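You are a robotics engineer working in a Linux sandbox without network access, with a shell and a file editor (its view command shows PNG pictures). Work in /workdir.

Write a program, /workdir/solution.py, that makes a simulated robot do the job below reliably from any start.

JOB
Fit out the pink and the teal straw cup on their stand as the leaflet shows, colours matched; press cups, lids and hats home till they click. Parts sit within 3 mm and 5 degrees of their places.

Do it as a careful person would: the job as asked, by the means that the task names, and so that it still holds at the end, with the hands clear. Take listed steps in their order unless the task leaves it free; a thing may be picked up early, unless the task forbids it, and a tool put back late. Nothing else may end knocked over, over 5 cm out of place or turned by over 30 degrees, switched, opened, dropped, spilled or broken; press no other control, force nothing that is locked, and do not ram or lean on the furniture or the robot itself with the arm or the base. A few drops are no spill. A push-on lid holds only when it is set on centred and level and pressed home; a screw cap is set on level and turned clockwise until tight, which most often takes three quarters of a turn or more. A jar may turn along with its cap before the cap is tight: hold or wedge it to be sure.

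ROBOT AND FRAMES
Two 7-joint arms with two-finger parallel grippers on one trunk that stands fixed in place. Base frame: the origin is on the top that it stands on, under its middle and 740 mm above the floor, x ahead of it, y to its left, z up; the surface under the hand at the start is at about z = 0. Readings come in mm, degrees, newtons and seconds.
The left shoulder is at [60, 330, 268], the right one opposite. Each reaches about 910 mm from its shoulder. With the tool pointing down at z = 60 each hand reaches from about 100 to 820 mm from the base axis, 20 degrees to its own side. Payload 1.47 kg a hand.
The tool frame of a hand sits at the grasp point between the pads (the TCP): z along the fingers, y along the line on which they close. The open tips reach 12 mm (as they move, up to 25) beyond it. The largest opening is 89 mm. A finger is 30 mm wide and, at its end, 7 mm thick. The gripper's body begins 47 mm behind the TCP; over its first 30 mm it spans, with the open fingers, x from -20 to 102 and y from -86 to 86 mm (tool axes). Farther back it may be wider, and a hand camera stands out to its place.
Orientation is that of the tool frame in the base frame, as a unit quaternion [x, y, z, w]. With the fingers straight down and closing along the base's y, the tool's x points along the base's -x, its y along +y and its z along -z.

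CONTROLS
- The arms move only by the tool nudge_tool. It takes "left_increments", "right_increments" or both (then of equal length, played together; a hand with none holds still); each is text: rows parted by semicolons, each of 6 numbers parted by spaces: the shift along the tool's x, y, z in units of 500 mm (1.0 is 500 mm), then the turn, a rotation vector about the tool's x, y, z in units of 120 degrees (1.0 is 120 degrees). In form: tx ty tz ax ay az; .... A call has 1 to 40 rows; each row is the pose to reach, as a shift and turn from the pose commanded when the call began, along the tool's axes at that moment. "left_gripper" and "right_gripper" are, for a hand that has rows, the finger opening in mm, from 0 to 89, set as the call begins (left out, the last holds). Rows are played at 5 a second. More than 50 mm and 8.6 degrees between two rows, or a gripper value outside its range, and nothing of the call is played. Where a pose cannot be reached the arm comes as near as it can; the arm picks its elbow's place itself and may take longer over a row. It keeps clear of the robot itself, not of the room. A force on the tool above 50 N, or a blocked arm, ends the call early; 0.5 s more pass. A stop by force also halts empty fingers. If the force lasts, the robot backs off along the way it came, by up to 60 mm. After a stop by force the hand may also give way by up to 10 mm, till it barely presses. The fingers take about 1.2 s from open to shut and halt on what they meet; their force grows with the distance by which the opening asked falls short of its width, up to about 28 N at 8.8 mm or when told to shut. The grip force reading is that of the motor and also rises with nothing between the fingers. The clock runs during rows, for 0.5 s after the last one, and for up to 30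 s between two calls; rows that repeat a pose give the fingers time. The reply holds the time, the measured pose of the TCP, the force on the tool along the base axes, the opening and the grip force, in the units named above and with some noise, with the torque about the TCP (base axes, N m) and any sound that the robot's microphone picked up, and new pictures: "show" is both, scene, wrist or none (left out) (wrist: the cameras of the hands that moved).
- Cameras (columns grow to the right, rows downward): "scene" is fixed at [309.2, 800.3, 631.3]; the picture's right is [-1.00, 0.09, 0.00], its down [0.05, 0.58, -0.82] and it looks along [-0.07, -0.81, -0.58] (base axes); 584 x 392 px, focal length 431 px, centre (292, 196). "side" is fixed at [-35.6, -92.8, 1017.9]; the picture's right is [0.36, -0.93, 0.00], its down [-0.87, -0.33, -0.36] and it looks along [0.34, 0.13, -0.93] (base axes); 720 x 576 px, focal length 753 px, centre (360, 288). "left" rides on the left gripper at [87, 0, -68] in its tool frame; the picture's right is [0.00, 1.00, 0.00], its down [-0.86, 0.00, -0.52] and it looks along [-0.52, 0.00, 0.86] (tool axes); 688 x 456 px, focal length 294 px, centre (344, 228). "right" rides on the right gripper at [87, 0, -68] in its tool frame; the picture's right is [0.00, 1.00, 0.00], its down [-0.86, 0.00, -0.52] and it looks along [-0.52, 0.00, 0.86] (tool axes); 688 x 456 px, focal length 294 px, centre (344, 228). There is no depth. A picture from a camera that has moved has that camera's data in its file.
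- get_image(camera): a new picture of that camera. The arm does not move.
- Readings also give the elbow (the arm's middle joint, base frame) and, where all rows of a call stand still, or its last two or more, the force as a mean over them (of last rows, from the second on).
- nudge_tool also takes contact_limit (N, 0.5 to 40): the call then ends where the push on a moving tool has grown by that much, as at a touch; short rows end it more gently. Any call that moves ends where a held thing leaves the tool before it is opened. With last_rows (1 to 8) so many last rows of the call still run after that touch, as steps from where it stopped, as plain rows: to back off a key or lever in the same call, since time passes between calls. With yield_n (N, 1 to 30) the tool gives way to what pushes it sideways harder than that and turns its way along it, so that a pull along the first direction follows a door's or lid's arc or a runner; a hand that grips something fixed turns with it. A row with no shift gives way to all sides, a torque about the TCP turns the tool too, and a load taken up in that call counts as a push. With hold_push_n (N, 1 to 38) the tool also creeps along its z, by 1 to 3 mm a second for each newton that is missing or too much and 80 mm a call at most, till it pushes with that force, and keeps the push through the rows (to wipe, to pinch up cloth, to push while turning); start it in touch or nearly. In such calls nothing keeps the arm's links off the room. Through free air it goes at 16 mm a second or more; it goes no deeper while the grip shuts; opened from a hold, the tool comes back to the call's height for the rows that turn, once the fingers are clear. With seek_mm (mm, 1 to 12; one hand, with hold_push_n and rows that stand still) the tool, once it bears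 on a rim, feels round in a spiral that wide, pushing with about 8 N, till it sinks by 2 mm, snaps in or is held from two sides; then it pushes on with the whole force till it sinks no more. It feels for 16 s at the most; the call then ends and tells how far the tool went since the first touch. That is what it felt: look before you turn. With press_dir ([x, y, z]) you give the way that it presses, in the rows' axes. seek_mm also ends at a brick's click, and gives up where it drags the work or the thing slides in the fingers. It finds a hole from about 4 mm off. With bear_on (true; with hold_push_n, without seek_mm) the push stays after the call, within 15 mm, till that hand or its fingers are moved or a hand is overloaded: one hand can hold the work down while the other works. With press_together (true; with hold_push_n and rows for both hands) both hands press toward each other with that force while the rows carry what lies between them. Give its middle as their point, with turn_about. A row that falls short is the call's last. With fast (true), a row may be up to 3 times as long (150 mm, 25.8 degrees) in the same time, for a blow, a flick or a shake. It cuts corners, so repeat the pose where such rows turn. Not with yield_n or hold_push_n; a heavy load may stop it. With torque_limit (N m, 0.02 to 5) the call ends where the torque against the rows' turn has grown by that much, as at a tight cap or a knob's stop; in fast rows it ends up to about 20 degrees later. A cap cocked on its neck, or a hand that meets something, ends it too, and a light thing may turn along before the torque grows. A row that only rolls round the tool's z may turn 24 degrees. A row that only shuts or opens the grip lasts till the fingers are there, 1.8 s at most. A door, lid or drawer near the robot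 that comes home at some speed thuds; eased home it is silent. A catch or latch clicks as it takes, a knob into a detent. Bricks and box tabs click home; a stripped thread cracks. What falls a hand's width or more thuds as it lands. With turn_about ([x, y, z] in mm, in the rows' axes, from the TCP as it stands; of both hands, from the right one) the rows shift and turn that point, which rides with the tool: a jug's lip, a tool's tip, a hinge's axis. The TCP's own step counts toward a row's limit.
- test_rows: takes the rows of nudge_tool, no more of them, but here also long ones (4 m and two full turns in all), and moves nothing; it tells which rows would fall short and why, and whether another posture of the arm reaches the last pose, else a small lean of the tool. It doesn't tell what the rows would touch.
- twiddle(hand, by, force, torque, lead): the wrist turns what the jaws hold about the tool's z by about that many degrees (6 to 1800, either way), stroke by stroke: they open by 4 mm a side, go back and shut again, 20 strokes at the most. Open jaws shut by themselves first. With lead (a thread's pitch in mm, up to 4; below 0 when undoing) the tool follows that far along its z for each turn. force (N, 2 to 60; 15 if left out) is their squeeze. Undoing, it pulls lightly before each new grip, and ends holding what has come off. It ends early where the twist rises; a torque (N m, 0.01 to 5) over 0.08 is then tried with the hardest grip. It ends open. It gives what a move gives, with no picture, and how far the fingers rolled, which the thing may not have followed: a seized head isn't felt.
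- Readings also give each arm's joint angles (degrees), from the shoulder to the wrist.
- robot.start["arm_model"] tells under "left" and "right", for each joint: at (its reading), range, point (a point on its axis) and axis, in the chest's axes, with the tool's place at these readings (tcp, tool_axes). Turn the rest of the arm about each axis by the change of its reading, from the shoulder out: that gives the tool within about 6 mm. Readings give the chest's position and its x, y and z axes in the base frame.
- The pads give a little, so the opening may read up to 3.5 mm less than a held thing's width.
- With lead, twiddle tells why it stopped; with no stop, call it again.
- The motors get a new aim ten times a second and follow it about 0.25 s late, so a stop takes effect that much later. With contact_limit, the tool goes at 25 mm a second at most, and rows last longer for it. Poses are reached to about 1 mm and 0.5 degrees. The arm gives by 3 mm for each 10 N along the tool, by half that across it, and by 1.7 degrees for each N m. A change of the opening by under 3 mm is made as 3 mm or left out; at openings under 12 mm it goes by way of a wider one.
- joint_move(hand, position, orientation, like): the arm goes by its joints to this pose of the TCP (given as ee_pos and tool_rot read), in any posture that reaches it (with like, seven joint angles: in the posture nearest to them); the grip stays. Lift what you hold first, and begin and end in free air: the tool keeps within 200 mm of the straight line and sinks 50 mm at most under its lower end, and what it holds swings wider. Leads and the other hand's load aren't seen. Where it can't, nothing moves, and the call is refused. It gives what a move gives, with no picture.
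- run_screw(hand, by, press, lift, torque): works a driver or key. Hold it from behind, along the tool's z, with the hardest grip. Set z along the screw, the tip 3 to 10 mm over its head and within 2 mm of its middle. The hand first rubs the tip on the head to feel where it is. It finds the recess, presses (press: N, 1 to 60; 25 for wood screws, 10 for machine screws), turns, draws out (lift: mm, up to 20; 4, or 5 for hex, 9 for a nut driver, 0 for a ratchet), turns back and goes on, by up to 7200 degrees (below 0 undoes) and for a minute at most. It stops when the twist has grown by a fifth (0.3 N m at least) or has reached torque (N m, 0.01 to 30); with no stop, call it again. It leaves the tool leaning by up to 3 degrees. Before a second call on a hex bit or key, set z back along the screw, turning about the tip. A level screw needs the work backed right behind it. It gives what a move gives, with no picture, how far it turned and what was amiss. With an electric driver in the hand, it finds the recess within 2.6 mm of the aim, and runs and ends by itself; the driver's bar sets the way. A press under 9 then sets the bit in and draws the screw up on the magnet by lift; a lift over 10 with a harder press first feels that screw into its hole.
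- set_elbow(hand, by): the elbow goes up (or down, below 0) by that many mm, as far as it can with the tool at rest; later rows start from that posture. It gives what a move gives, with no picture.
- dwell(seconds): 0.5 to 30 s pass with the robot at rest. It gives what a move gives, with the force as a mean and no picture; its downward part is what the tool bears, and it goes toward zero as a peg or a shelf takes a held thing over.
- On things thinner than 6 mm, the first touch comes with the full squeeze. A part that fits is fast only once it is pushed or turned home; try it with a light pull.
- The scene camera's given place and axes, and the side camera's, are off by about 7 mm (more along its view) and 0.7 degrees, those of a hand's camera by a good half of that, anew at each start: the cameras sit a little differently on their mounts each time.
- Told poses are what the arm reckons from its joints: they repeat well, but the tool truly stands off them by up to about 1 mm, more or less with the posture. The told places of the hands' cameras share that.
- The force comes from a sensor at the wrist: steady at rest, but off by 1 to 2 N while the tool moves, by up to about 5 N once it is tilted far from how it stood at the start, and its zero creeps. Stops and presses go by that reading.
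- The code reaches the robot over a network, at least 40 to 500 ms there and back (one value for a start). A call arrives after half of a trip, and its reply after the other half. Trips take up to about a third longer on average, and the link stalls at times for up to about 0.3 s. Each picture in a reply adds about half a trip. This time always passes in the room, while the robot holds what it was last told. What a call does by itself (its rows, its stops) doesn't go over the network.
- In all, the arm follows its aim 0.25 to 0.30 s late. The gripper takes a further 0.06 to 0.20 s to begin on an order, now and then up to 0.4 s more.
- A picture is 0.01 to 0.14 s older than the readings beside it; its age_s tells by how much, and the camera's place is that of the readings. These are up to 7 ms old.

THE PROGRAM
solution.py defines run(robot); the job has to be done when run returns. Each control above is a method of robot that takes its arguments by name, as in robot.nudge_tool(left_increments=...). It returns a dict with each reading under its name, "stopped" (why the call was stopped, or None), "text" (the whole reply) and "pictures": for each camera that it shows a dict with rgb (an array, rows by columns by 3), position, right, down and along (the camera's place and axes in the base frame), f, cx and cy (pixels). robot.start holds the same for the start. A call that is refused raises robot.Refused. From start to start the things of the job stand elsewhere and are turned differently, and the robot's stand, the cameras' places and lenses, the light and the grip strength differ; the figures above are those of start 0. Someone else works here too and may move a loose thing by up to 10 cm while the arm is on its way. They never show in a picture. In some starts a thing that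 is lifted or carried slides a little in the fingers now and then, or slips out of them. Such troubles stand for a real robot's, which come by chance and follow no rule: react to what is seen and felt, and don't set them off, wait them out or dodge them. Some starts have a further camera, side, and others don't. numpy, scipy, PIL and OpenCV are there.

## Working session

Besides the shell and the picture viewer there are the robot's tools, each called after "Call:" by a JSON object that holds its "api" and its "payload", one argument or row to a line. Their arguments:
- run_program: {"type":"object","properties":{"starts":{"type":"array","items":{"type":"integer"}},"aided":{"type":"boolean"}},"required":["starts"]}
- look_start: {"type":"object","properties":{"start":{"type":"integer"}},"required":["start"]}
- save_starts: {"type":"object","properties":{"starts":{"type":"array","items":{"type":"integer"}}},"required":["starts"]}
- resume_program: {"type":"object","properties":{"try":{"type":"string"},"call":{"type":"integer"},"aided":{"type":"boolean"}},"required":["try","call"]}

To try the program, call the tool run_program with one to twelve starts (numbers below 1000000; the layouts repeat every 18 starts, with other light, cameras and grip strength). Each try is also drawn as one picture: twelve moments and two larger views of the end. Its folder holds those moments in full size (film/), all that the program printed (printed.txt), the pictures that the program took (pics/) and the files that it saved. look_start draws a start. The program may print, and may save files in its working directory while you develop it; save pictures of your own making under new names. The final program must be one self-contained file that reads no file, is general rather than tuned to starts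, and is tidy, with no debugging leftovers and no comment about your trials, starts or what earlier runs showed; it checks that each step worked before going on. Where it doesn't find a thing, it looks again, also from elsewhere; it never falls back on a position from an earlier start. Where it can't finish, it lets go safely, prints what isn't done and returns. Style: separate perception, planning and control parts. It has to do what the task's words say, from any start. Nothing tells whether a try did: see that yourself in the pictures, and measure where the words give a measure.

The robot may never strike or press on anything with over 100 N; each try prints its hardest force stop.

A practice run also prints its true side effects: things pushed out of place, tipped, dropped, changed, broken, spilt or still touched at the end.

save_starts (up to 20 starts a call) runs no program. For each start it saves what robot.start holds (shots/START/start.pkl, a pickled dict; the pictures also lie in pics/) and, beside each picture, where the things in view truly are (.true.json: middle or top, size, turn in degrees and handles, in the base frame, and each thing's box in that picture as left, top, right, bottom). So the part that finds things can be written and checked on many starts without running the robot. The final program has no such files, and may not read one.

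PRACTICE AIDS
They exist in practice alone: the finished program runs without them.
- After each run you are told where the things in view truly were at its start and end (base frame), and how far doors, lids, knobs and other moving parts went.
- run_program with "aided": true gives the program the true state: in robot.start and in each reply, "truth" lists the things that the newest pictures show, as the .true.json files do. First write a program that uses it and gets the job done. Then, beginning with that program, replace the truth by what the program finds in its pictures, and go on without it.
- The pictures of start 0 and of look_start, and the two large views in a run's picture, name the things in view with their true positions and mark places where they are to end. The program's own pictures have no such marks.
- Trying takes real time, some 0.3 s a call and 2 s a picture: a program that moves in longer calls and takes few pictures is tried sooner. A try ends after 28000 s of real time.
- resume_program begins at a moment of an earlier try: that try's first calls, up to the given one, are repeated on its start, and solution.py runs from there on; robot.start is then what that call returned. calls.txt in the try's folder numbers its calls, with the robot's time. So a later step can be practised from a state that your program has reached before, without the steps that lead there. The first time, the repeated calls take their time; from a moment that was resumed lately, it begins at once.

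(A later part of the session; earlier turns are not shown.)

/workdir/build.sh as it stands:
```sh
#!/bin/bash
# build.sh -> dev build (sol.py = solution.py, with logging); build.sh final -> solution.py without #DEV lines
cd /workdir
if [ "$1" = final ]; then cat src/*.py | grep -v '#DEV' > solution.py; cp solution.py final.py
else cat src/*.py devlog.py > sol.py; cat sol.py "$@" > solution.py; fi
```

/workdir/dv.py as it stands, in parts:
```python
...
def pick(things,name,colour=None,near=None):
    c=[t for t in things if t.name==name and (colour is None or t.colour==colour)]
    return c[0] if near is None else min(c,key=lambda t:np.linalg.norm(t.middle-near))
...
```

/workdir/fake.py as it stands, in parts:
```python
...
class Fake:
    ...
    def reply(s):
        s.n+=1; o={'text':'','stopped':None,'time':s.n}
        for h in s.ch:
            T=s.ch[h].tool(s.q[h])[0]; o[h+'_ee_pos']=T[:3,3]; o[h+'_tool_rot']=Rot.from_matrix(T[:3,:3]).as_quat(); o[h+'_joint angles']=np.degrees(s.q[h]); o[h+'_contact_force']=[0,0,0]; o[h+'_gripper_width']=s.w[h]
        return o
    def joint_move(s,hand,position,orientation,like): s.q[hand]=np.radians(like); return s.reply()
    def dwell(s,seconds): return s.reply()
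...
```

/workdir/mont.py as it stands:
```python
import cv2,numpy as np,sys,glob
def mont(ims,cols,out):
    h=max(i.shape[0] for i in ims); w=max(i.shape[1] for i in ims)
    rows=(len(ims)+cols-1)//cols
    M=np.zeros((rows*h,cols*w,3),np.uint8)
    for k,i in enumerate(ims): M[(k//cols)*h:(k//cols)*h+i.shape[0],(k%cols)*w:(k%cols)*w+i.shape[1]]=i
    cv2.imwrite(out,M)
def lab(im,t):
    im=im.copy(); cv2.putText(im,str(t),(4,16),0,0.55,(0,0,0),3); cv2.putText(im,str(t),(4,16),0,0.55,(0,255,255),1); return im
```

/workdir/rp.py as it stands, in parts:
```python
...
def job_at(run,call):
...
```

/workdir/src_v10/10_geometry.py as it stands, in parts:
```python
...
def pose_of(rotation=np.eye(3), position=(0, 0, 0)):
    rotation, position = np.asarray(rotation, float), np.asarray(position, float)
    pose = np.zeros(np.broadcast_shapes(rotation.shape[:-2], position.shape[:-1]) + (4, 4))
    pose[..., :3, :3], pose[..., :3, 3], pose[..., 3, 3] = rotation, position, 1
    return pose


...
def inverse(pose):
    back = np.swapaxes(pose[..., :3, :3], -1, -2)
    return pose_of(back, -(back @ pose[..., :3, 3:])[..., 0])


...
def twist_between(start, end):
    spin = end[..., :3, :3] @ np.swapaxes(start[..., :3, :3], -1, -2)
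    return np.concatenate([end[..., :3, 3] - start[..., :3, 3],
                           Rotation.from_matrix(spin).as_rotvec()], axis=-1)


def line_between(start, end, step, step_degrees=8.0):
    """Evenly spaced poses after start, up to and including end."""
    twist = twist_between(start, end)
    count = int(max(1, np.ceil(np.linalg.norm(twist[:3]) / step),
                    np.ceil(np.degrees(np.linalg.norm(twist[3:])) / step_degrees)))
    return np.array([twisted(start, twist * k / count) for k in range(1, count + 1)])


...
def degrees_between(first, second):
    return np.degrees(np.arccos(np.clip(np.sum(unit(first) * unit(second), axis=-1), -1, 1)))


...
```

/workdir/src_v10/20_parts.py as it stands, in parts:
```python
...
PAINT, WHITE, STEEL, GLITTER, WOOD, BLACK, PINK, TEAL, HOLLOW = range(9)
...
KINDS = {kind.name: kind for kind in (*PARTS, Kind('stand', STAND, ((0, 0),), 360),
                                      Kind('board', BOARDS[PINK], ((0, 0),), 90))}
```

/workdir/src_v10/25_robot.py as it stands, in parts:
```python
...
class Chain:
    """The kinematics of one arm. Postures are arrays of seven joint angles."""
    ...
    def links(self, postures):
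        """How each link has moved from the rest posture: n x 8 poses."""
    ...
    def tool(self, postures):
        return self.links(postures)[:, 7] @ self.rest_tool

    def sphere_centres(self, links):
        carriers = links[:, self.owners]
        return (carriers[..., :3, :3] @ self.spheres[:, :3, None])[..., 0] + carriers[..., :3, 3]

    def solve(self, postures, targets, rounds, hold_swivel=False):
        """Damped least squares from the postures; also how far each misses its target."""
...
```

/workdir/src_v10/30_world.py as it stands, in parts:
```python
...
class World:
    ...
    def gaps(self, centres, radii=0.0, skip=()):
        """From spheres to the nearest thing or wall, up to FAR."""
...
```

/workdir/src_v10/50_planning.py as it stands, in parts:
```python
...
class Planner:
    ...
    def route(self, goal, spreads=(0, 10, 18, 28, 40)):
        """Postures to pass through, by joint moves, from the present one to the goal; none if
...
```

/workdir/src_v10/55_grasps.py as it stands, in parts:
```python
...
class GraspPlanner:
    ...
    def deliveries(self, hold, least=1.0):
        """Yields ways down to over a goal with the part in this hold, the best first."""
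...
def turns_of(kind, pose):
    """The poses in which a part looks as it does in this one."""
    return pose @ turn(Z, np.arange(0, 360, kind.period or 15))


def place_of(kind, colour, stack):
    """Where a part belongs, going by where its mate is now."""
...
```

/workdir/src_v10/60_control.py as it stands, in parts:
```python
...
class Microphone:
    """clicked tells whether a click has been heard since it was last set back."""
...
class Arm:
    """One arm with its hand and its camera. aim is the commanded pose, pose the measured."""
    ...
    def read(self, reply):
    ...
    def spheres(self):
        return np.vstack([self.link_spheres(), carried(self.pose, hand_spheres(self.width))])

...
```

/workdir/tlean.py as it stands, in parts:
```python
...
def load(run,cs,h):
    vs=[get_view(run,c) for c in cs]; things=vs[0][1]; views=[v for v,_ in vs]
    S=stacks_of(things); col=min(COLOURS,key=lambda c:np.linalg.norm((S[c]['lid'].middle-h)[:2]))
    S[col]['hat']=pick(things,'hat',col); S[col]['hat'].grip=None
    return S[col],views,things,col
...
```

```bash
cd /workdir && grep -n "right_wall" src/*.py; cat tw3.py; cat fake.py; cat dv.py
```

```text
src/30_world.py:32:    right_wall: float = -485.0
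src/30_world.py:44:            z, y - self.right_wall, self.front_wall - x,
src/45_search.py:283:def find_right_wall(views):
src/80_job.py:76:        world.right_wall = min(world.right_wall, (links[:, 1] - links[:, 3]).min() - 5)
src/80_job.py:100:        wall = find_right_wall(views)
src/80_job.py:101:        note('wall', wall, world.right_wall)  #DEV
src/80_job.py:103:            world.right_wall = min(world.right_wall, wall + WALL_MARGIN)
from dv import *
import pickle,re,sys
st=pickle.load(open(sorted(glob.glob('shots/*/start.pkl'))[0],'rb'))
ch=Chain(st['arm_model']['right'],st['chest position'],'right')
for d in sorted(sum([glob.glob(f'runs/{p}_start*') for p in sys.argv[1:]],[])):
    txt=open(d+'/replies.txt').read(); dv=open(d+'/dev.txt').read()
    w=re.search(r'wall (\S+) (\S+)',dv)
    if not w: continue
    A=[];C=[]
    for m in re.finditer(r"#(\d+) \w+ \{'(?:hand': 'right|right_incr).*? (\[(?:-?[\d.]+, ){6}-?[\d.]+\])",txt): A.append(eval(m[2])); C.append(int(m[1]))
    c=ch.sphere_centres(ch.links(np.radians(A))); y=(c[...,1]-ch.spheres[:,3]).min(1); k=np.argsort(y)[:3]
    print(d[5:],int(d.split('start')[1])%18,'wall',w[1],w[2],'ymin',y[k].round(),np.array(C)[k])
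import pickle,numpy as np,sys,time
from scipy.spatial.transform import Rotation as Rot
class Fake:
    """kinematic stand-in"""
    class Refused(Exception): pass
    def __init__(s,i,M):
        s.M=M; s.start=pickle.load(open(f'shots/{i}/start.pkl','rb')); s.ch={h:M.Chain(s.start['arm_model'][h],s.start['chest position'],h) for h in('left','right')}
        s.q={h:s.ch[h].rest.copy() for h in s.ch}; s.w={h:88.7 for h in s.ch}; s.n=0
    def reply(s):
        s.n+=1; o={'text':'','stopped':None,'time':s.n}
        for h in s.ch:
            T=s.ch[h].tool(s.q[h])[0]; o[h+'_ee_pos']=T[:3,3]; o[h+'_tool_rot']=Rot.from_matrix(T[:3,:3]).as_quat(); o[h+'_joint angles']=np.degrees(s.q[h]); o[h+'_contact_force']=[0,0,0]; o[h+'_gripper_width']=s.w[h]
        return o
    def joint_move(s,hand,position,orientation,like): s.q[hand]=np.radians(like); return s.reply()
    def dwell(s,seconds): return s.reply()
    def get_image(s,camera): return {'pictures':s.start['pictures']}
    def nudge_tool(s,**k):
        for h in s.ch:
            if h+'_increments' in k:
                T=s.ch[h].tool(s.q[h])[0]
                for row in k[h+'_increments'].split(';'):
                    r=np.array(row.split(),float); G=T@s.M.pose_of(Rot.from_rotvec(r[3:]*120,degrees=True).as_matrix(),r[:3]*500)
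                    s.q[h]=s.ch[h].solve(s.q[h][None],G[None],10)[0][0]
                s.w[h]=k.get(h+'_gripper',s.w[h])
        return s.reply()
if __name__=='__main__':
    import solution as M
    for i in sys.argv[1:]:
        t=time.time(); M.run(Fake(int(i),M)); print('==',i,time.time()-t)
"""dev helpers"""
import pickle,cv2,numpy as np,time
import sol as M
from sol import *
from mont import *
KN={'boot':'BOOT','cup':'CUP','ring':'RING','lid':'LID','straw':'STRAW','charm':'CHARM','hat':'HAT','stand':'STAND'}
def load(path):
    st,log=pickle.load(open(path,'rb')); L={'left':Lens(),'right':Lens()}; V=[];T=[]
    for l in log:
        p=l[2]; C=pose_of(Rotation.from_matrix(np.array([p['right'],p['down'],p['along']]).T).as_matrix(),p['position'])
        tool=l[4] if len(l)>4 else C@inverse(CAMERA_MOUNT)
        v=View(p,L[l[0]],tool,carried(tool,finger_spheres(l[1]))); v.raw=p['rgb']; v.side=l[0]; V.append(v)
        for t in l[3] or []:
            if not any(o['name']==t['name'] and np.linalg.norm(np.subtract(o['centre'],t['centre']))<30 for o in T): T.append(t)
    return st,V,T,L
def from_truth(t):
    k=t['name'].split()[-1]
    if k not in KN: return None
    sh=getattr(M,KN[k]); col=PINK if 'pink' in t['name'] else TEAL if 'teal' in t['name'] else None
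    P=shift(*t['centre'])@turn(Z,t['yaw'])@turn(Y,t['tilt'])@shift(*-sh.middle)
    return Thing(k,sh,P,col)
def overlay(view,things,scene=None,box=None,zoom=4,edges=True,reach=2):
    im=cv2.cvtColor(view.raw if hasattr(view,'raw') else np.clip(view.rgb,0,255).astype(np.uint8),cv2.COLOR_RGB2BGR)
    if box is None: box=(0,0,im.shape[1],im.shape[0])
    x0,y0,x1,y1=[int(round(b)) for b in box]
    A=np.array([[zoom,0,-x0*zoom+(zoom-1)/2],[0,zoom,-y0*zoom+(zoom-1)/2]],float)
    out=cv2.warpAffine(im,A,(int((x1-x0)*zoom),int((y1-y0)*zoom)),flags=cv2.INTER_CUBIC)
    for t in things:
        c=contour_of(t,view,scene or things)
        if not len(c.points): continue
        px=view.project(apply(t.pose,c.points))[0]; f,cl=find_edges(c,reach)
        for p,q,w in zip(px,f,cl):
            P=A@np.r_[p,1]; Q=A@np.r_[q,1]
            if edges and w>0.2: cv2.line(out,tuple((P*16).astype(int)),tuple((Q*16).astype(int)),(0,0,255),1,cv2.LINE_AA,4)
            cv2.circle(out,tuple((P*16).astype(int)),int(16*(0.9 if zoom>=2 else 0.5)),(0,255,255) if w>0.2 else (255,80,0),-1,cv2.LINE_AA,4)
    return out
def crop(view,t,scene,size=340,pad=1.15,**k):
    px=view.project(apply(t.pose,t.shape.edges.point))[0]; c=(px.min(0)+px.max(0))/2; r=max(int(np.ptp(px,axis=0).max()/2*pad),12)
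    c=np.round(c); return overlay(view,[t],scene,(c[0]-r,c[1]-r,c[0]+r,c[1]+r),size/(2*r),**k)
def tw(a,b): return (twist_between(a,b)*[1,1,1,57.3,57.3,57.3]).round(2)
np.set_printoptions(suppress=True,linewidth=160)

def start_views(st,L):
    T={h:pose_of(Rotation.from_quat(st[h+"_tool_rot"]).as_matrix(),st[h+"_ee_pos"]) for h in L}
    return [View(st["pictures"][h],L[h],T[h],carried(T[h],finger_spheres(88.8))) for h in ("left","right")]
    return [View(st['pictures'][h],L[h],pose_of(Rotation.from_quat(st[h+'_tool_rot']).as_matrix(),st[h+'_ee_pos']),88.8) for h in ('left','right')]

import glob
def run_views(run):
    d=glob.glob(f'runs/*{run}*')[0]; return d,{v['call']:dict(v,things=[('ring' if t[0]=='handles' else t[0],*t[1:]) for t in v['things']]) for v in pickle.load(open(d+'/views.pkl','rb'))}
def get_view(run,call,lenses=None):
    d,R=run_views(run); r=R[call]
    f=[x for x in sorted(glob.glob(f'{d}/pics/*.png'),key=lambda x:int(x.split('/')[-1].split('_')[0])) if '/000_' not in x][list(R).index(call)-len(R)]
    rgb=cv2.cvtColor(cv2.imread(f),cv2.COLOR_BGR2RGB)
    lens=Lens(r['error'] if lenses is None else lenses[r['side']],r['gains'])
    v=View({'rgb':rgb,'f':294.1,'cx':344.,'cy':228.},lens,r['tool'],r['screens']); v.raw=rgb; v.side=r['side']; v.truth=r['truth']
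    things=[Thing(n,BOARDS[c] if n=='board' else LEAFLET if n=='leaflet' else KINDS[n].shape,p,c,g) for n,c,p,g in r['things']]
    return v,things
def pick(things,name,colour=None,near=None):
    c=[t for t in things if t.name==name and (colour is None or t.colour==colour)]
    return c[0] if near is None else min(c,key=lambda t:np.linalg.norm(t.middle-near))
def sheet(ims,cols=3):
    h=max(i.shape[0] for i in ims); w=max(i.shape[1] for i in ims)
    ims=[cv2.copyMakeBorder(i,0,h-i.shape[0],0,w-i.shape[1],cv2.BORDER_CONSTANT) for i in ims]
    ims+= [0*ims[0]]*(-len(ims)%cols)
    return np.vstack([np.hstack(ims[k:k+cols]) for k in range(0,len(ims),cols)])
```

```bash
cd /workdir && ./build.sh >/dev/null 2>&1; cat > t383.py <<'EOF'
from rp import *
job=job_at('037_start383',119)
job.world.right_wall=-485
w=job.right; a=w.arm
part=pick(job.world.things,'cup',PINK)
q0=np.radians([0.7,-17.1,27.2,168.1,-10.1,32.3,-151.4])
part.grip=inverse(a.chain.tool(q0)[0])@part.pose; a.load=part; w.pinch=[p for p in CUP_KIND.pinches][0] if 'CUP_KIND' in globals() else KINDS['cup'].pinches[0]
print([ (p.width) for p in KINDS['cup'].pinches])
job.robot.q['right']=np.radians([6.5,-40.8,20,156.8,-0.6,65.8,-165]); job.robot.w['right']=53.5; a.opening=43.6
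a.read(job.robot.reply()); a.aim=a.pose
def ymin(q):
    c=a.chain.sphere_centres(a.chain.links(q)); y=c[...,1]-a.chain.spheres[:,3]; return y.min(1).round(), y.argmin(1)
print('start',ymin(a.posture), w.planner.gaps(a.posture[None]))
goal=np.radians([32.0,-13.2,32.3,135.4,8.4,56.1,-91.6])
for k in range(6):
    r=w.planner.route(goal)
    print('route',[np.degrees(x).round(1).tolist() for x in r])
    p=a.posture
    for x in r:
        print('   ',ymin(np.linspace(p,x,7))[0]); p=x
print(ymin(np.radians([[14.6,-48,8.5,162,-4.9,58.1,-136.8]])))
EOF
python t383.py; grep -E '^#13[3-9] |^#14[0-2] ' runs/037_start383/replies.txt | cut -c1-200; grep -E "REFUSED" runs/037_start383/dev.txt | cut -c1-200
```

```text
[53.6]
start (array([-453.]), array([12])) [25.36293324]
route [[32.0, -13.2, 32.3, 135.4, 8.4, 56.1, -91.6]]
    [-453. -455. -453. -447. -437. -423. -406.]
route [[32.0, -13.2, 32.3, 135.4, 8.4, 56.1, -91.6]]
    [-453. -455. -453. -447. -437. -423. -406.]
route [[32.0, -13.2, 32.3, 135.4, 8.4, 56.1, -91.6]]
    [-453. -455. -453. -447. -437. -423. -406.]
route [[32.0, -13.2, 32.3, 135.4, 8.4, 56.1, -91.6]]
    [-453. -455. -453. -447. -437. -423. -406.]
route [[32.0, -13.2, 32.3, 135.4, 8.4, 56.1, -91.6]]
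    [-453. -455. -453. -447. -437. -423. -406.]
route [[32.0, -13.2, 32.3, 135.4, 8.4, 56.1, -91.6]]
    [-453. -455. -453. -447. -437. -423. -406.]
(array([-494.]), array([12]))
#133 joint_move {'hand': 'right'} 345.1 [392.0, -118.7, 265.4] [-0.2, -0.1, -1.2] [0.03, 0.01, 0.01] 53.5 25.7 [19.4, -20.2, 15.6, 131.7, -3.2, 63.3, -117.8]  ['the right forearm leant on something, u
#134 joint_move {'hand': 'right'} 347.2 [224.0, 31.7, 189.0] [-0.2, -0.4, -1.0] [0.07, 0.0, 0.0] 53.5 26.5 [32.0, -13.2, 32.3, 135.4, 8.4, 56.1, -91.6]  ['hardest press of base, trunk or arm so far: 4
#135 nudge_tool {'right_increments': '5 rows to [-0.6, -0.0, 131.9, 0.0, -0.0, -0.0]'} 348.8 [222.8, 30.8, 56.4] [-0.4, -0.3, -1.4] [0.05, -0.03, 0.0] 53.5 25.9 [31.2, 5.6, 33.9, 144.1, -5.5, 31.4, -8
#136 nudge_tool {'right_increments': '8 rows to [-0.1, 0.0, 24.0, -0.0, 0.0, 0.0]', 'contact_limit': 4.0} 350.9 [223.4, 31.1, 40.0] [-0.3, -0.3, -1.5] [0.05, -0.01, 0.01] 53.5 26.3 [31.8, 9.0, 32.6, 1
#137 nudge_tool {'right_increments': '2 rows to [0.0, 0.0, 0.0, 0.0, 0.0, 0.0]', 'right_gripper': 62.6} 353.2 [222.8, 31.4, 39.0] [0.2, 0.4, 0.1] [0.02, -0.02, 0.01] 63.4 0.2 [31.9, 9.1, 32.6, 144.2, 
#138 nudge_tool {'right_increments': '5 rows to [0.2, -0.0, -50.0, 0.0, 0.0, 0.0]'} 354.8 [222.9, 31.9, 89.5] [-0.3, -0.2, -0.1] [0.03, -0.04, 0.01] 63.4 0.0 [30.5, -0.4, 35.2, 142.9, 0.8, 37.4, -85.4
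#139 nudge_tool {'right_increments': '3 rows to [0.3, -0.0, -80.3, 0.0, 0.0, 0.0]'} 356.5 [222.5, 30.9, 169.8] [-0.1, -0.4, -0.4] [0.05, -0.01, -0.01] 63.4 0.1 [31.5, -11.8, 33.2, 137.7, 8.5, 52.5, -9
#140 joint_move {'hand': 'right'} 362.2 [357.3, -302.6, 296.8] [-0.1, -0.6, -0.4] [0.07, 0.01, -0.01] 63.4 0.1 [-17.7, -15.1, 31.2, 119.4, -9.5, 99.7, 146.4]  ['hardest press of base, trunk or arm so 
#141 nudge_tool {'left_increments': '2 rows to [0.0, 0.0, 0.0, 0.0, 0.0, 0.0]', 'left_gripper': 71.6} 393.2 [368.0, 439.7, 296.8] [0.4, -0.1, -0.4] [0.03, 0.08, -0.02] 71.6 0.0 [-38.5, -7.0, 27.4, 112
#142 joint_move {'hand': 'left'} 395.5 [384.5, 299.3, 292.0] [0.7, 0.0, -0.5] [0.06, 0.04, 0.05] 71.6 0.0 [34.4, -30.8, 1.1, 143.3, -44.5, 81.0, 128.8]  ['hardest press of base, trunk or arm so far: 4
```

```bash
cd /workdir && cat >> t383.py <<'EOF'
print('--- deliver')
job.left.parked=True
kind=KINDS['cup']; w.pinch=kind.pinches[0]
goals=turns_of(kind,place_of(kind,PINK,job.stacks[PINK]))
print(job.stacks[PINK].keys(), np.degrees(job.left.arm.posture))
for i,way in zip(range(4),w.deliveries(goals,kind.entry)):
    print('way',np.degrees(way.posture).round(1), ymin(way.posture), a.chain.tool(way.posture)[0][:3,3].round())
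    r=w.planner.route(way.posture)
    p=a.posture
    for x in r:
        print('   ',np.degrees(x).round(1), ymin(np.linspace(p,x,7))[0], a.chain.tool(x)[0][:3,3].round()); p=x
EOF
python t383.py | sed -n '/--- deliver/,$p'
```

```text
--- deliver
dict_keys(['stand', 'boot']) [-38.6  -7.   27.4 112.5 -10.9 101.7 153.2]
way [  44.8   24.3   37.2  125.9 -116.9   88.1  143.1] (array([-382.]), array([0])) [369. 167. 225.]
    [ 25.9 -14.4  27.9 138.9 -55.6  79.1 -19.1] [-453. -455. -453. -449. -442. -432. -419.] [ 409. -179.  272.]
    [  44.8   24.3   37.2  125.9 -116.9   88.1  143.1] [-419. -399. -390. -382. -382. -382. -382.] [369. 167. 225.]
way [  26.6   10.9   38.7  140.2 -155.3   63.6  161.1] (array([-382.]), array([0])) [372. 161. 225.]
    [ 17.1 -30.9  24.1 135.5 -63.8  65.7 -33.6] [-453. -455. -456. -457. -457. -456. -455.] [ 459. -199.  428.]
    [  26.6   10.9   38.7  140.2 -155.3   63.6  161.1] [-455. -441. -425. -407. -391. -384. -382.] [372. 161. 225.]
```

```bash
cd /workdir && python - <<'EOF'
import pickle
st=pickle.load(open('shots/5/start.pkl','rb'))
print(st['arm_model']['right']['range'])
EOF
python tw3.py 037 034; cat xelb.py; cat build.sh
```

```text
[[-175.0, 175.0], [-116.0, 118.0], [-175.0, 175.0], [-3.0, 181.0], [-175.0, 175.0], [-95.0, 178.0], [-175.0, 175.0]]
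034_start363 3 wall -602.0 -544.162223971269 ymin [-538. -537. -534.] [605 324 118]
034_start364 4 wall -600.0 -526.5685808954736 ymin [-561. -557. -538.] [524 215 563]
034_start369 9 wall -552.0 -511.04615093504464 ymin [-491. -489. -470.] [ 27  13 105]
034_start370 10 wall -500.0 -485.0 ymin [-469. -463. -440.] [ 13 445 108]
034_start372 12 wall -600.0 -535.801171565103 ymin [-548. -547. -537.] [ 29 265 259]
034_start374 14 wall -650.0 -635.1119840647792 ymin [-575. -548. -545.] [ 39 562 561]
034_start375 15 wall -500.0 -485.0 ymin [-469. -467. -463.] [ 11  28 104]
034_start376 16 wall -552.0 -520.1065048898881 ymin [-505. -494. -492.] [ 29 569 331]
034_start377 17 wall -550.0 -485.0 ymin [-463. -457. -449.] [267 302 610]
034_start379 1 wall -552.0 -516.710880337652 ymin [-488. -481. -472.] [ 16 636 532]
037_start380 2 wall -652.0 -601.782343092501 ymin [-586. -586. -575.] [140 127 125]
037_start383 5 wall -498.0 -485.0 ymin [-494. -494. -475.] [129 127 523]
037_start385 7 wall -550.0 -485.0 ymin [-492. -484. -483.] [540 573 559]
037_start386 8 wall -652.0 -630.0548010790587 ymin [-598. -583. -583.] [208 109 106]
037_start388 10 wall -498.0 -485.0 ymin [-468. -466. -466.] [ 12 455  42]
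037_start389 11 wall -602.0 -575.3198785507042 ymin [-557. -545. -535.] [ 41  28 119]
037_start391 13 wall -602.0 -562.2533093513013 ymin [-558. -553. -553.] [ 95 167 164]
037_start393 15 wall -502.0 -485.0 ymin [-474. -473. -468.] [ 41 470  11]
037_start394 16 wall -552.0 -531.0888032470042 ymin [-514. -506. -503.] [ 40 479 530]
037_start395 17 wall -550.0 -485.0 ymin [-463. -463. -461.] [568 588 612]

def run(robot):
    mic = Microphone(); arm = Arm(robot, 'left', mic); other = Arm(robot, 'right', mic)
    world = World(); world.right_wall = -600; world.safe_height = 170
    pl = Planner(world, arm, other); ch = arm.chain; rng = np.random.default_rng(int(robot.start['left_ee_pos'][0] * 10))
    f = open('drift.txt', 'w'); n = 0
    home = arm.posture.copy()
    while n < 70:
        q = np.radians([rng.uniform(-20, 50), rng.uniform(-65, -10), rng.uniform(-40, 40), rng.uniform(125, 176), rng.uniform(-100, 100), rng.uniform(-20, 120), rng.uniform(-150, 150)])
        T = ch.tool(q)[0]
        if pl.gaps(q[None])[0] < 20 or T[2, 2] > -0.1 or T[2, 3] < 215 or T[0, 3] < 120 or T[1, 3] < 120: continue
        goal = moved(T, -Z * 30); pred = pl.glide(q, goal)
        if pred is None: continue
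        route = pl.route(q, (0, 10))
        if not route: continue
        n += 1
        try:
            traced = []
            tr = arm.trace; arm.trace = lambda p: (traced.append(1), tr(p))[1]
            ok = all(arm.swing(p) for p in route); arm.trace = tr
            if not ok: print('no', np.degrees(q).round(), file=f, flush=True); continue
            q0 = arm.posture.copy(); pred = pl.glide(q0, goal)
            if pred is None: continue
            r = arm.move(goal, 15)
            c = ch.sphere_centres(ch.links(np.array([pred, arm.posture])))
            print('q', np.degrees(q0).round().tolist(), 'traced', len(traced), 'selfgap', pl.arm_gaps(q0[None]).round(), 'drift', np.linalg.norm(c[0] - c[1], axis=1).max().round(), np.degrees(arm.posture - pred).round().tolist(), r, file=f, flush=True)
            arm.move(T, 15)
        except Mishap as e: print(e, file=f, flush=True)
#!/bin/bash
# build.sh -> dev build (sol.py = solution.py, with logging); build.sh final -> solution.py without #DEV lines
cd /workdir
if [ "$1" = final ]; then cat src/*.py | grep -v '#DEV' > solution.py; cp solution.py final.py
else cat src/*.py devlog.py > sol.py; cat sol.py "$@" > solution.py; fi
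```

```bash
cd /workdir && cat mkres.py; cut -c1-200 xres.py | head -60
```

```text
"""mkres.py RUN DEVCALL [N steps]: writes xres.py, which carries on from that moment; prints the call for resume_program"""
from rp import *
import sys,base64
run,call=sys.argv[1],int(sys.argv[2]); nsteps=int(sys.argv[3]) if len(sys.argv)>3 else 99
d,R=run_views(run); job=job_at(run,call); lay=int(d.split('start')[-1])%18
st=pickle.load(open(f'shots/{lay}/start.pkl','rb'))
lens={r['side']:(r['error'],r['gains']) for c,r in R.items() if c<=call}
S=dict(model=st['arm_model'],chest=st['chest position'],lens=lens,wall=job.world.right_wall,things=[(t.name,t.colour,t.pose,t.grip) for t in job.world.things],
  stacks={c:{n:job.world.things.index(t) for n,t in s.items()} for c,s in job.stacks.items()},n=nsteps,call=call)
open('xres.py','w').write(f'''
def run(robot):
    import base64
    S = pickle.loads(base64.b64decode({base64.b64encode(pickle.dumps(S))!r}))
    robot = Recorder(robot); robot.start = {{**robot.dwell(seconds=0.5), 'arm_model': S['model'], 'chest position': S['chest']}}
    job = Job(robot); W = job.world; W.safe_height = 125; W.right_wall = S['wall']
    W.things = [Thing(n, BOARDS[c] if n == 'board' else LEAFLET if n == 'leaflet' else KINDS[n].shape, p, c, g) for n, c, p, g in S['things']]
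    job.stacks = {{c: {{n: W.things[i] for n, i in s.items()}} for c, s in S['stacks'].items()}}; job.stand = W.named('stand')[0]
    for side, w in job.workers.items():
        w.arm.lens = Lens(*S['lens'][side])
        for t in W.things:
            if t.grip is not None and np.linalg.norm((w.arm.pose @ t.grip - t.pose)[:3, 3]) < 60:
                w.arm.load = t; w.pinch = min(KINDS[t.name].pinches, key=lambda p: abs(p.width - w.arm.width)); w.arm.opening = max(w.pinch.width - 10, 0)
    def work():
        for kind, c in [(k, c) for k, c in product(PARTS, COLOURS) if k.name not in job.stacks[c]][:S['n']]: job.step(kind, c)
        job.clear_away()
    guarded(work)
''')
ref=sum(1 for l in open(d+'/dev.txt') if 'REFUSED' in l and int(l.split()[0][1:])<=call)
print('resume at',call-ref,{c:list(s) for c,s in job.stacks.items()})

def run(robot):
    import base64
    S = pickle.loads(base64.b64decode(b'gASVQhYAAAAAAAB9lCiMBW1vZGVslH2UKIwEbGVmdJR9lCiMAmF0lF2UKEdAVdXCj1wo9kfAPD1wo9cKPUfAS5XCj1wo9kdAX4zMzMzMzUfAOAzMzMzMzUdAUiAAAAAAAEfAYRZmZmZmZmWMBXJhbmdllF2UKF2U
    robot = Recorder(robot); robot.start = {**robot.dwell(seconds=0.5), 'arm_model': S['model'], 'chest position': S['chest']}
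    job = Job(robot); W = job.world; W.safe_height = 125; W.right_wall = S['wall']
    W.things = [Thing(n, BOARDS[c] if n == 'board' else LEAFLET if n == 'leaflet' else KINDS[n].shape, p, c, g) for n, c, p, g in S['things']]
    job.stacks = {c: {n: W.things[i] for n, i in s.items()} for c, s in S['stacks'].items()}; job.stand = W.named('stand')[0]
    for side, w in job.workers.items():
        w.arm.lens = Lens(*S['lens'][side])
        for t in W.things:
            if t.grip is not None and np.linalg.norm((w.arm.pose @ t.grip - t.pose)[:3, 3]) < 60:
                w.arm.load = t; w.pinch = min(KINDS[t.name].pinches, key=lambda p: abs(p.width - w.arm.width)); w.arm.opening = max(w.pinch.width - 10, 0)
    def work():
        for kind, c in [(k, c) for k, c in product(PARTS, COLOURS) if k.name not in job.stacks[c]][:S['n']]: job.step(kind, c)
        job.clear_away()
    guarded(work)
```

```bash
cd /workdir && cat > xj.py <<'EOF'

def run(robot):
    import base64
    S = pickle.loads(base64.b64decode(MODEL))
    robot.start.update({**robot.dwell(seconds=0.5), 'arm_model': S[0], 'chest position': S[1]})
    arm = Arm(robot, 'right', Microphone()); q0 = arm.posture.copy()
    def go(q):
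        tool = arm.chain.tool(q)[0]; t0 = robot.dwell(seconds=0.5)['time']
        try:
            r = robot.joint_move(hand='right', position=tool[:3, 3].tolist(), orientation=Rotation.from_matrix(tool[:3, :3]).as_quat().tolist(), like=np.degrees(q).tolist())
        except robot.Refused as e:
            print('refused', np.degrees(q).round(), e); return
        arm.read(r); print('asked', np.degrees(q).round().tolist(), 'got', np.degrees(arm.posture).round().tolist(), round(r['time'] - t0, 1), (r['stopped'] or '')[:60])
    n = np.radians([25.9, -14.4, 27.9, 138.9, -55.6, 79.1, -19.1])
    go(n); go(q0)
    for s in (0.25, 0.5, 0.75, 1): go(q0 + s * (n - q0))
    go(q0)
    go(q0 + 0.5 * (n - q0)); go(q0); go(q0 + 0.75 * (n - q0)); go(q0)
EOF
python - <<'EOF'
import pickle,base64
st=pickle.load(open('/workdir/shots/5/start.pkl','rb'))
s=open('/workdir/xj.py').read()
open('/workdir/xj.py','w').write('MODEL=%r\n'%base64.b64encode(pickle.dumps((st['arm_model'],st['chest position'])))+s)
EOF
./build.sh xj.py; grep -c REFUSED runs/037_start383/dev.txt
```

```text
0
```

Call:
{"api": "resume_program", "payload": {
  "try": "037_start383",
  "call": 126,
  "aided": true
}}

```text
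start 383: the program ran to its end; ended at 364 s after 23 calls; force stops 0; side effects: sc cup pink is still touched; picture: runs/038_start383/film.png
truly, at the start (base frame, mm): white cup stand middle [378.0, 102.0, 13.0], turned -92.0 degrees; pink cup boot middle [228.0, -106.0, 21.0], turned 24.0 degrees; pink handle ring middle [410.0, -162.0, 40.0], turned -96.0 degrees; pink straw middle [401.0, -302.0, 91.0], turned -96.0 degrees; snowflake charm middle [231.0, -195.0, 21.0], turned -96.0 degrees; teal cup boot middle [217.0, 454.0, 21.0], turned 32.0 degrees; teal handle ring middle [415.0, 332.0, 40.0], turned -89.0 degrees; teal straw middle [418.0, 472.0, 91.0], turned -89.0 degrees; snowflake charm middle [239.0, 380.0, 21.0], turned -89.0 degrees; pink glitter cup middle [308.0, -250.0, 35.0], turned -179.0 degrees; pink cup lid middle [337.0, -162.0, 17.0], turned 176.0 degrees; pink straw hat middle [207.0, -237.0, 16.0], turned -11.0 degrees; teal glitter cup middle [305.0, 397.0, 35.0], turned 179.0 degrees; teal cup lid middle [244.0, 269.0, 17.0], turned -83.0 degrees; teal straw hat middle [412.0, 430.0, 15.0], turned 4.0 degrees; teal parts board middle [329.0, 381.0, 32.0], turned -89.0 degrees
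truly, at the end (base frame, mm): white cup stand middle [378.0, 102.0, 13.0], turned -92.0 degrees; pink cup boot middle [380.0, 170.0, 29.0], turned -67.0 degrees; pink handle ring middle [410.0, -162.0, 40.0], turned -96.0 degrees; pink straw middle [401.0, -302.0, 91.0], turned -96.0 degrees; snowflake charm middle [230.0, -194.0, 21.0], turned -88.0 degrees; teal cup boot middle [376.0, 35.0, 29.0], turned -15.0 degrees; teal handle ring middle [415.0, 332.0, 40.0], turned -89.0 degrees; teal straw middle [418.0, 472.0, 91.0], turned -89.0 degrees; snowflake charm middle [239.0, 380.0, 21.0], turned -89.0 degrees; pink glitter cup middle [309.0, -255.0, 177.0], turned -84.0 degrees; pink cup lid middle [337.0, -162.0, 17.0], turned 176.0 degrees; pink straw hat middle [206.0, -239.0, 15.0], turned -59.0 degrees; teal glitter cup middle [305.0, 397.0, 35.0], turned 179.0 degrees; teal cup lid middle [244.0, 269.0, 17.0], turned -83.0 degrees; teal straw hat middle [412.0, 430.0, 15.0], turned 4.0 degrees; pink parts board middle [320.0, -203.0, 32.0], turned -96.0 degrees
asked [26.0, -14.0, 28.0, 139.0, -56.0, 79.0, -19.0] got [15.0, -48.0, 8.0, 162.0, -5.0, 58.0, -136.0] 1.7 stopped (right hand): the arm was blocked (forearm on someth
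asked [6.0, -41.0, 20.0, 157.0, -1.0, 66.0, -165.0] got [6.0, -41.0, 20.0, 157.0, -0.0, 66.0, -165.0] 1.4 
asked [11.0, -34.0, 22.0, 152.0, -14.0, 69.0, -129.0] got [13.0, -34.0, 20.0, 152.0, -15.0, 69.0, -128.0] 1.6 
asked [16.0, -28.0, 24.0, 148.0, -28.0, 72.0, -92.0] got [17.0, -27.0, 23.0, 148.0, -28.0, 72.0, -92.0] 1.6 
asked [21.0, -21.0, 26.0, 143.0, -42.0, 76.0, -56.0] got [21.0, -21.0, 26.0, 143.0, -42.0, 76.0, -55.0] 1.5 
asked [26.0, -14.0, 28.0, 139.0, -56.0, 79.0, -19.0] got [26.0, -14.0, 28.0, 139.0, -56.0, 79.0, -19.0] 1.5 
asked [6.0, -41.0, 20.0, 157.0, -1.0, 66.0, -165.0] got [17.0, -46.0, 20.0, 162.0, -29.0, 50.0, -68.0] 2.8 stopped (right hand): the arm was blocked (forearm on someth
asked [16.0, -28.0, 24.0, 148.0, -28.0, 72.0, -92.0] got [17.0, -27.0, 23.0, 148.0, -28.0, 73.0, -91.0] 1.3 
asked [6.0, -41.0, 20.0, 157.0, -1.0, 66.0, -165.0] got [6.0, -41.0, 20.0, 157.0, -0.0, 66.0, -165.0] 2.3 
asked [21.0, -21.0, 26.0, 143.0, -42.0, 76.0, -56.0] got [21.0, -21.0, 26.0, 143.0, -42.0, 76.0, -56.0] 3.0 
asked [6.0, -41.0, 20.0, 157.0, -1.0, 66.0, -165.0] got [6.0, -41.0, 20.0, 157.0, -0.0, 66.0, -165.0] 2.9
```

```bash
cd /workdir && cat > t383b.py <<'EOF'
from dv import *
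st=pickle.load(open('shots/5/start.pkl','rb'))
ch=Chain(st['arm_model']['right'],st['chest position'],'right')
q0=np.radians([6.5,-40.8,20,156.8,-0.6,65.8,-165]); n=np.radians([25.9, -14.4, 27.9, 138.9, -55.6, 79.1, -19.1])
def show(q,name):
    T=ch.tool(q)[0]; print(name,T[:3,3].round(),'z',T[:3,2].round(2),'x',T[:3,0].round(2))
for s in np.linspace(0,1,9): show(q0+s*(n-q0),f'{s:.2f}')
A,B=ch.tool(q0)[0],ch.tool(n)[0]
print('turn',np.degrees(np.linalg.norm(twist_between(A,B)[3:])))
L=line_between(A,B,1000.)
q=q0
for i,T in enumerate(L):
    q=ch.solve(q[None],T[None],20)[0][0]
    if i%2==1: print('slerp',i,len(L),T[:3,3].round(),T[:3,2].round(2),T[:3,0].round(2),np.degrees(q).round())
show(np.radians([14.6,-48,8.5,162,-4.9,58.1,-136.8]),'blockF')
show(np.radians([17,-46,20,162,-29,50,-68]),'blockR')
EOF
python t383b.py
```

```text
0.00 [ 305. -253.  189.] z [ 0.03 -0.24 -0.97] x [-0.99 -0.12 -0.  ]
0.12 [ 311. -256.  194.] z [ 0.05 -0.35 -0.94] x [-0.99  0.07 -0.08]
0.25 [ 320. -257.  201.] z [ 0.09 -0.44 -0.89] x [-0.95  0.23 -0.21]
0.38 [ 332. -255.  210.] z [ 0.14 -0.53 -0.84] x [-0.85  0.36 -0.37]
0.50 [ 346. -249.  220.] z [ 0.22 -0.6  -0.77] x [-0.71  0.45 -0.55]
0.62 [ 362. -239.  232.] z [ 0.3  -0.65 -0.7 ] x [-0.51  0.51 -0.69]
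0.75 [ 378. -224.  245.] z [ 0.39 -0.67 -0.62] x [-0.28  0.56 -0.78]
0.88 [ 394. -204.  258.] z [ 0.49 -0.68 -0.54] x [-0.04  0.61 -0.79]
1.00 [ 410. -179.  272.] z [ 0.59 -0.66 -0.46] x [ 0.19  0.67 -0.72]
turn 105.53075024591348
slerp 1 14 [ 320. -243.  201.] [ 0.17 -0.24 -0.96] [-0.98  0.06 -0.19] [   5.  -46.   25.  159.    1.   60. -152.]
slerp 3 14 [ 335. -232.  213.] [ 0.31 -0.26 -0.91] [-0.9   0.24 -0.37] [   2.  -50.   31.  160.    2.   55. -139.]
slerp 5 14 [ 350. -221.  225.] [ 0.42 -0.31 -0.85] [-0.76  0.39 -0.52] [  -2.  -53.   39.  160.    2.   51. -124.]
slerp 7 14 [ 365. -211.  237.] [ 0.52 -0.38 -0.77] [-0.56  0.52 -0.64] [  -8.  -56.   49.  159.    3.   47. -109.]
slerp 9 14 [ 380. -200.  249.] [ 0.58 -0.47 -0.67] [-0.33  0.62 -0.72] [-16. -59.  58. 155.   3.  46. -94.]
slerp 11 14 [ 395. -190.  260.] [ 0.6  -0.56 -0.56] [-0.07  0.67 -0.74] [-24. -64.  67. 151.   4.  47. -80.]
slerp 13 14 [ 410. -179.  272.] [ 0.59 -0.66 -0.46] [ 0.19  0.67 -0.72] [-33. -70.  74. 144.   5.  51. -68.]
blockF [ 321. -256.  201.] z [ 0.19 -0.12 -0.97] x [-0.92  0.33 -0.22]
blockR [ 364. -239.  232.] z [ 0.52 -0.36 -0.77] x [-0.3   0.77 -0.56]
```

```bash
cd /workdir && cat >> t383b.py <<'EOF'
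print()
from scipy.spatial.transform import Slerp
def rel(a,b): return np.degrees(Rotation.from_matrix(a[:3,:3]@b[:3,:3].T).as_rotvec())
def sl(A,B,s): return pose_of(Slerp([0,1],Rotation.from_matrix([A[:3,:3],B[:3,:3]]))(s).as_matrix(),A[:3,3])
for f in (1,.75,.5):
    B=ch.tool(q0+f*(n-q0))[0]
    print(f,[np.linalg.norm(rel(ch.tool(q0+f*s*(n-q0))[0],sl(A,B,s))).round() for s in (.25,.5,.75)], [degrees_between(ch.tool(q0+f*s*(n-q0))[0][2,:3],sl(A,B,s)[2,:3]).round() for s in (.25,.5,.75)])
B=ch.tool(n)[0]
for s in (0,.25,.5,.625,.75,1): print(s,'up lin',ch.tool(q0+s*(n-q0))[0][2,:3].round(2),'up slerp',sl(A,B,s)[2,:3].round(2))
for q,s in (([14.6,-48,8.5,162,-4.9,58.1,-136.8],.25),([17,-46,20,162,-29,50,-68],.635)):
    T=ch.tool(np.radians(q))[0]; print('up',T[2,:3].round(2),'rel to lin',rel(T,ch.tool(q0+s*(n-q0))[0]).round(),'rel to slerp',rel(T,sl(A,B,s)).round(), np.array(q)-np.degrees(q0+s*(n-q0)))
EOF
python t383b.py | tail -11
```

```text
1 [np.float64(15.0), np.float64(21.0), np.float64(16.0)] [np.float64(14.0), np.float64(18.0), np.float64(13.0)]
0.75 [np.float64(9.0), np.float64(12.0), np.float64(9.0)] [np.float64(8.0), np.float64(11.0), np.float64(8.0)]
0.5 [np.float64(4.0), np.float64(5.0), np.float64(4.0)] [np.float64(4.0), np.float64(5.0), np.float64(4.0)]
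0 up lin [-0.   -0.24 -0.97] up slerp [-0.   -0.24 -0.97]
0.25 up lin [-0.21 -0.4  -0.89] up slerp [-0.33 -0.18 -0.93]
0.5 up lin [-0.55 -0.33 -0.77] up slerp [-0.59 -0.01 -0.81]
0.625 up lin [-0.69 -0.18 -0.7 ] up slerp [-0.67  0.11 -0.73]
0.75 up lin [-0.78  0.03 -0.62] up slerp [-0.73  0.24 -0.64]
1 up lin [-0.72  0.52 -0.46] up slerp [-0.72  0.52 -0.46]
up [-0.22 -0.05 -0.97] rel to lin [20. -7. -1.] rel to slerp [ 9.  4. -6.] [  3.25  -13.8   -13.475   9.675   9.45  -11.025  -8.275]
up [-0.56  0.29 -0.77] rel to lin [ 22. -17.  -1.] rel to slerp [ 12.  -3. -11.] [ -1.819  -21.964   -5.0165  16.5665   6.525  -24.2455   4.3535]
```

```bash
cd /workdir && cat src/00_head.py; sed -n '1,75p' src/10_geometry.py; sed -n '/^class Shape/,$p' src/10_geometry.py; cat ed.py
```

```text
"""Fits out the pink and the teal straw cup on their stand.

Sections: geometry, models, perception, planning, control, the job.
Lengths are in mm, forces in N, angles in radians unless a name says degrees.
A pose is a 4 x 4 matrix in the base frame.
"""
from contextlib import suppress
from copy import copy
from dataclasses import dataclass, field, replace
from functools import lru_cache
from itertools import cycle, islice, product

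import cv2
import numpy as np
from scipy import ndimage
from scipy.sparse import csgraph
from scipy.spatial import cKDTree
from scipy.spatial.transform import Rotation


# =====================================================================================
# Geometry
# =====================================================================================

X, Y, Z = np.eye(3)


def unit(vectors):
    vectors = np.asarray(vectors, float)
    return vectors / np.maximum(np.linalg.norm(vectors, axis=-1, keepdims=True), 1e-12)


def pose_of(rotation=np.eye(3), position=(0, 0, 0)):
    rotation, position = np.asarray(rotation, float), np.asarray(position, float)
    pose = np.zeros(np.broadcast_shapes(rotation.shape[:-2], position.shape[:-1]) + (4, 4))
    pose[..., :3, :3], pose[..., :3, 3], pose[..., 3, 3] = rotation, position, 1
    return pose


def shift(x=0.0, y=0.0, z=0.0):
    return pose_of(position=(x, y, z))


def turn(axis, degrees):
    """The pose or poses that turn about an axis through the origin."""
    vectors = np.multiply.outer(np.radians(degrees), unit(axis))
    return pose_of(Rotation.from_rotvec(vectors).as_matrix())


def inverse(pose):
    back = np.swapaxes(pose[..., :3, :3], -1, -2)
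    return pose_of(back, -(back @ pose[..., :3, 3:])[..., 0])


def apply(pose, points):
    """Points (n x 3) carried by a pose, or by each of several poses."""
    return np.asarray(points) @ np.swapaxes(pose[..., :3, :3], -1, -2) + pose[..., None, :3, 3]


def moved(pose, offset):
    """The pose shifted along the base axes."""
    return pose_of(pose[..., :3, :3], pose[..., :3, 3] + offset)


def twisted(pose, twist):
    """The pose shifted and turned about its own origin, both along the base axes."""
    spin = Rotation.from_rotvec(twist[3:]) * Rotation.from_matrix(pose[:3, :3])
    return pose_of(spin.as_matrix(), pose[:3, 3] + twist[:3])


def twist_between(start, end):
    spin = end[..., :3, :3] @ np.swapaxes(start[..., :3, :3], -1, -2)
    return np.concatenate([end[..., :3, 3] - start[..., :3, 3],
                           Rotation.from_matrix(spin).as_rotvec()], axis=-1)


def line_between(start, end, step, step_degrees=8.0):
    """Evenly spaced poses after start, up to and including end."""
    twist = twist_between(start, end)
    count = int(max(1, np.ceil(np.linalg.norm(twist[:3]) / step),
                    np.ceil(np.degrees(np.linalg.norm(twist[3:])) / step_degrees)))
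    return np.array([twisted(start, twist * k / count) for k in range(1, count + 1)])


def nearest_on(path, pose):
    """The pose on a path, straight from pose to pose, that lies nearest to the given one."""
    poses = np.vstack([line_between(start, end, 0.1) for start, end in zip(path, path[1:])])
    return poses[np.linalg.norm(poses[:, :3, 3] - pose[:3, 3], axis=1).argmin()]


def degrees_between(first, second):
    return np.degrees(np.arccos(np.clip(np.sum(unit(first) * unit(second), axis=-1), -1, 1)))


class Shape:
    """A rigid body made of solids."""

    def __init__(self, *solids, spacing=3.0):
        self.solids = solids
        vertices = np.vstack([solid.skin.reshape(-1, 3) for solid in solids])
        self.low, self.high = vertices.min(0), vertices.max(0)
        self.middle = (self.low + self.high) / 2
        self.corners = np.array(list(product(*zip(self.low, self.high))))
        self.reach = np.linalg.norm(vertices - self.middle, axis=1).max()
        columns = zip(*(edge for solid in solids for edge in skin_edges(solid, spacing)))
        self.edges = Edges(*map(np.array, columns))
        self.edges.tangent = unit(self.edges.tangent)

    def distance(self, points):
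        return np.min([solid.distance(points) for solid in self.solids], axis=0)

    def surface(self, spacing, materials=None):
        """Points on the surface, about one to each cube of that size."""
        points = self.edges.point
        if materials is not None:
            points = points[np.isin(self.edges.materials, materials).all(1)]
        return points[np.unique(np.floor(points / spacing), axis=0, return_index=True)[1]]

def sub(f,a,b,n=1):
    f='/workdir/src/'+[x for x in __import__('os').listdir('/workdir/src') if x.startswith(f)][0]
    s=open(f).read(); assert a in s,(f,a); open(f,'w').write(s.replace(a,b) if n==0 else s.replace(a,b,n))
def between(f,a,b,new):
    f='/workdir/src/'+[x for x in __import__('os').listdir('/workdir/src') if x.startswith(f)][0]
    s=open(f).read(); i=s.index(a); j=s.index(b,i+1) if b else len(s); open(f,'w').write(s[:i]+new+s[j:])
```

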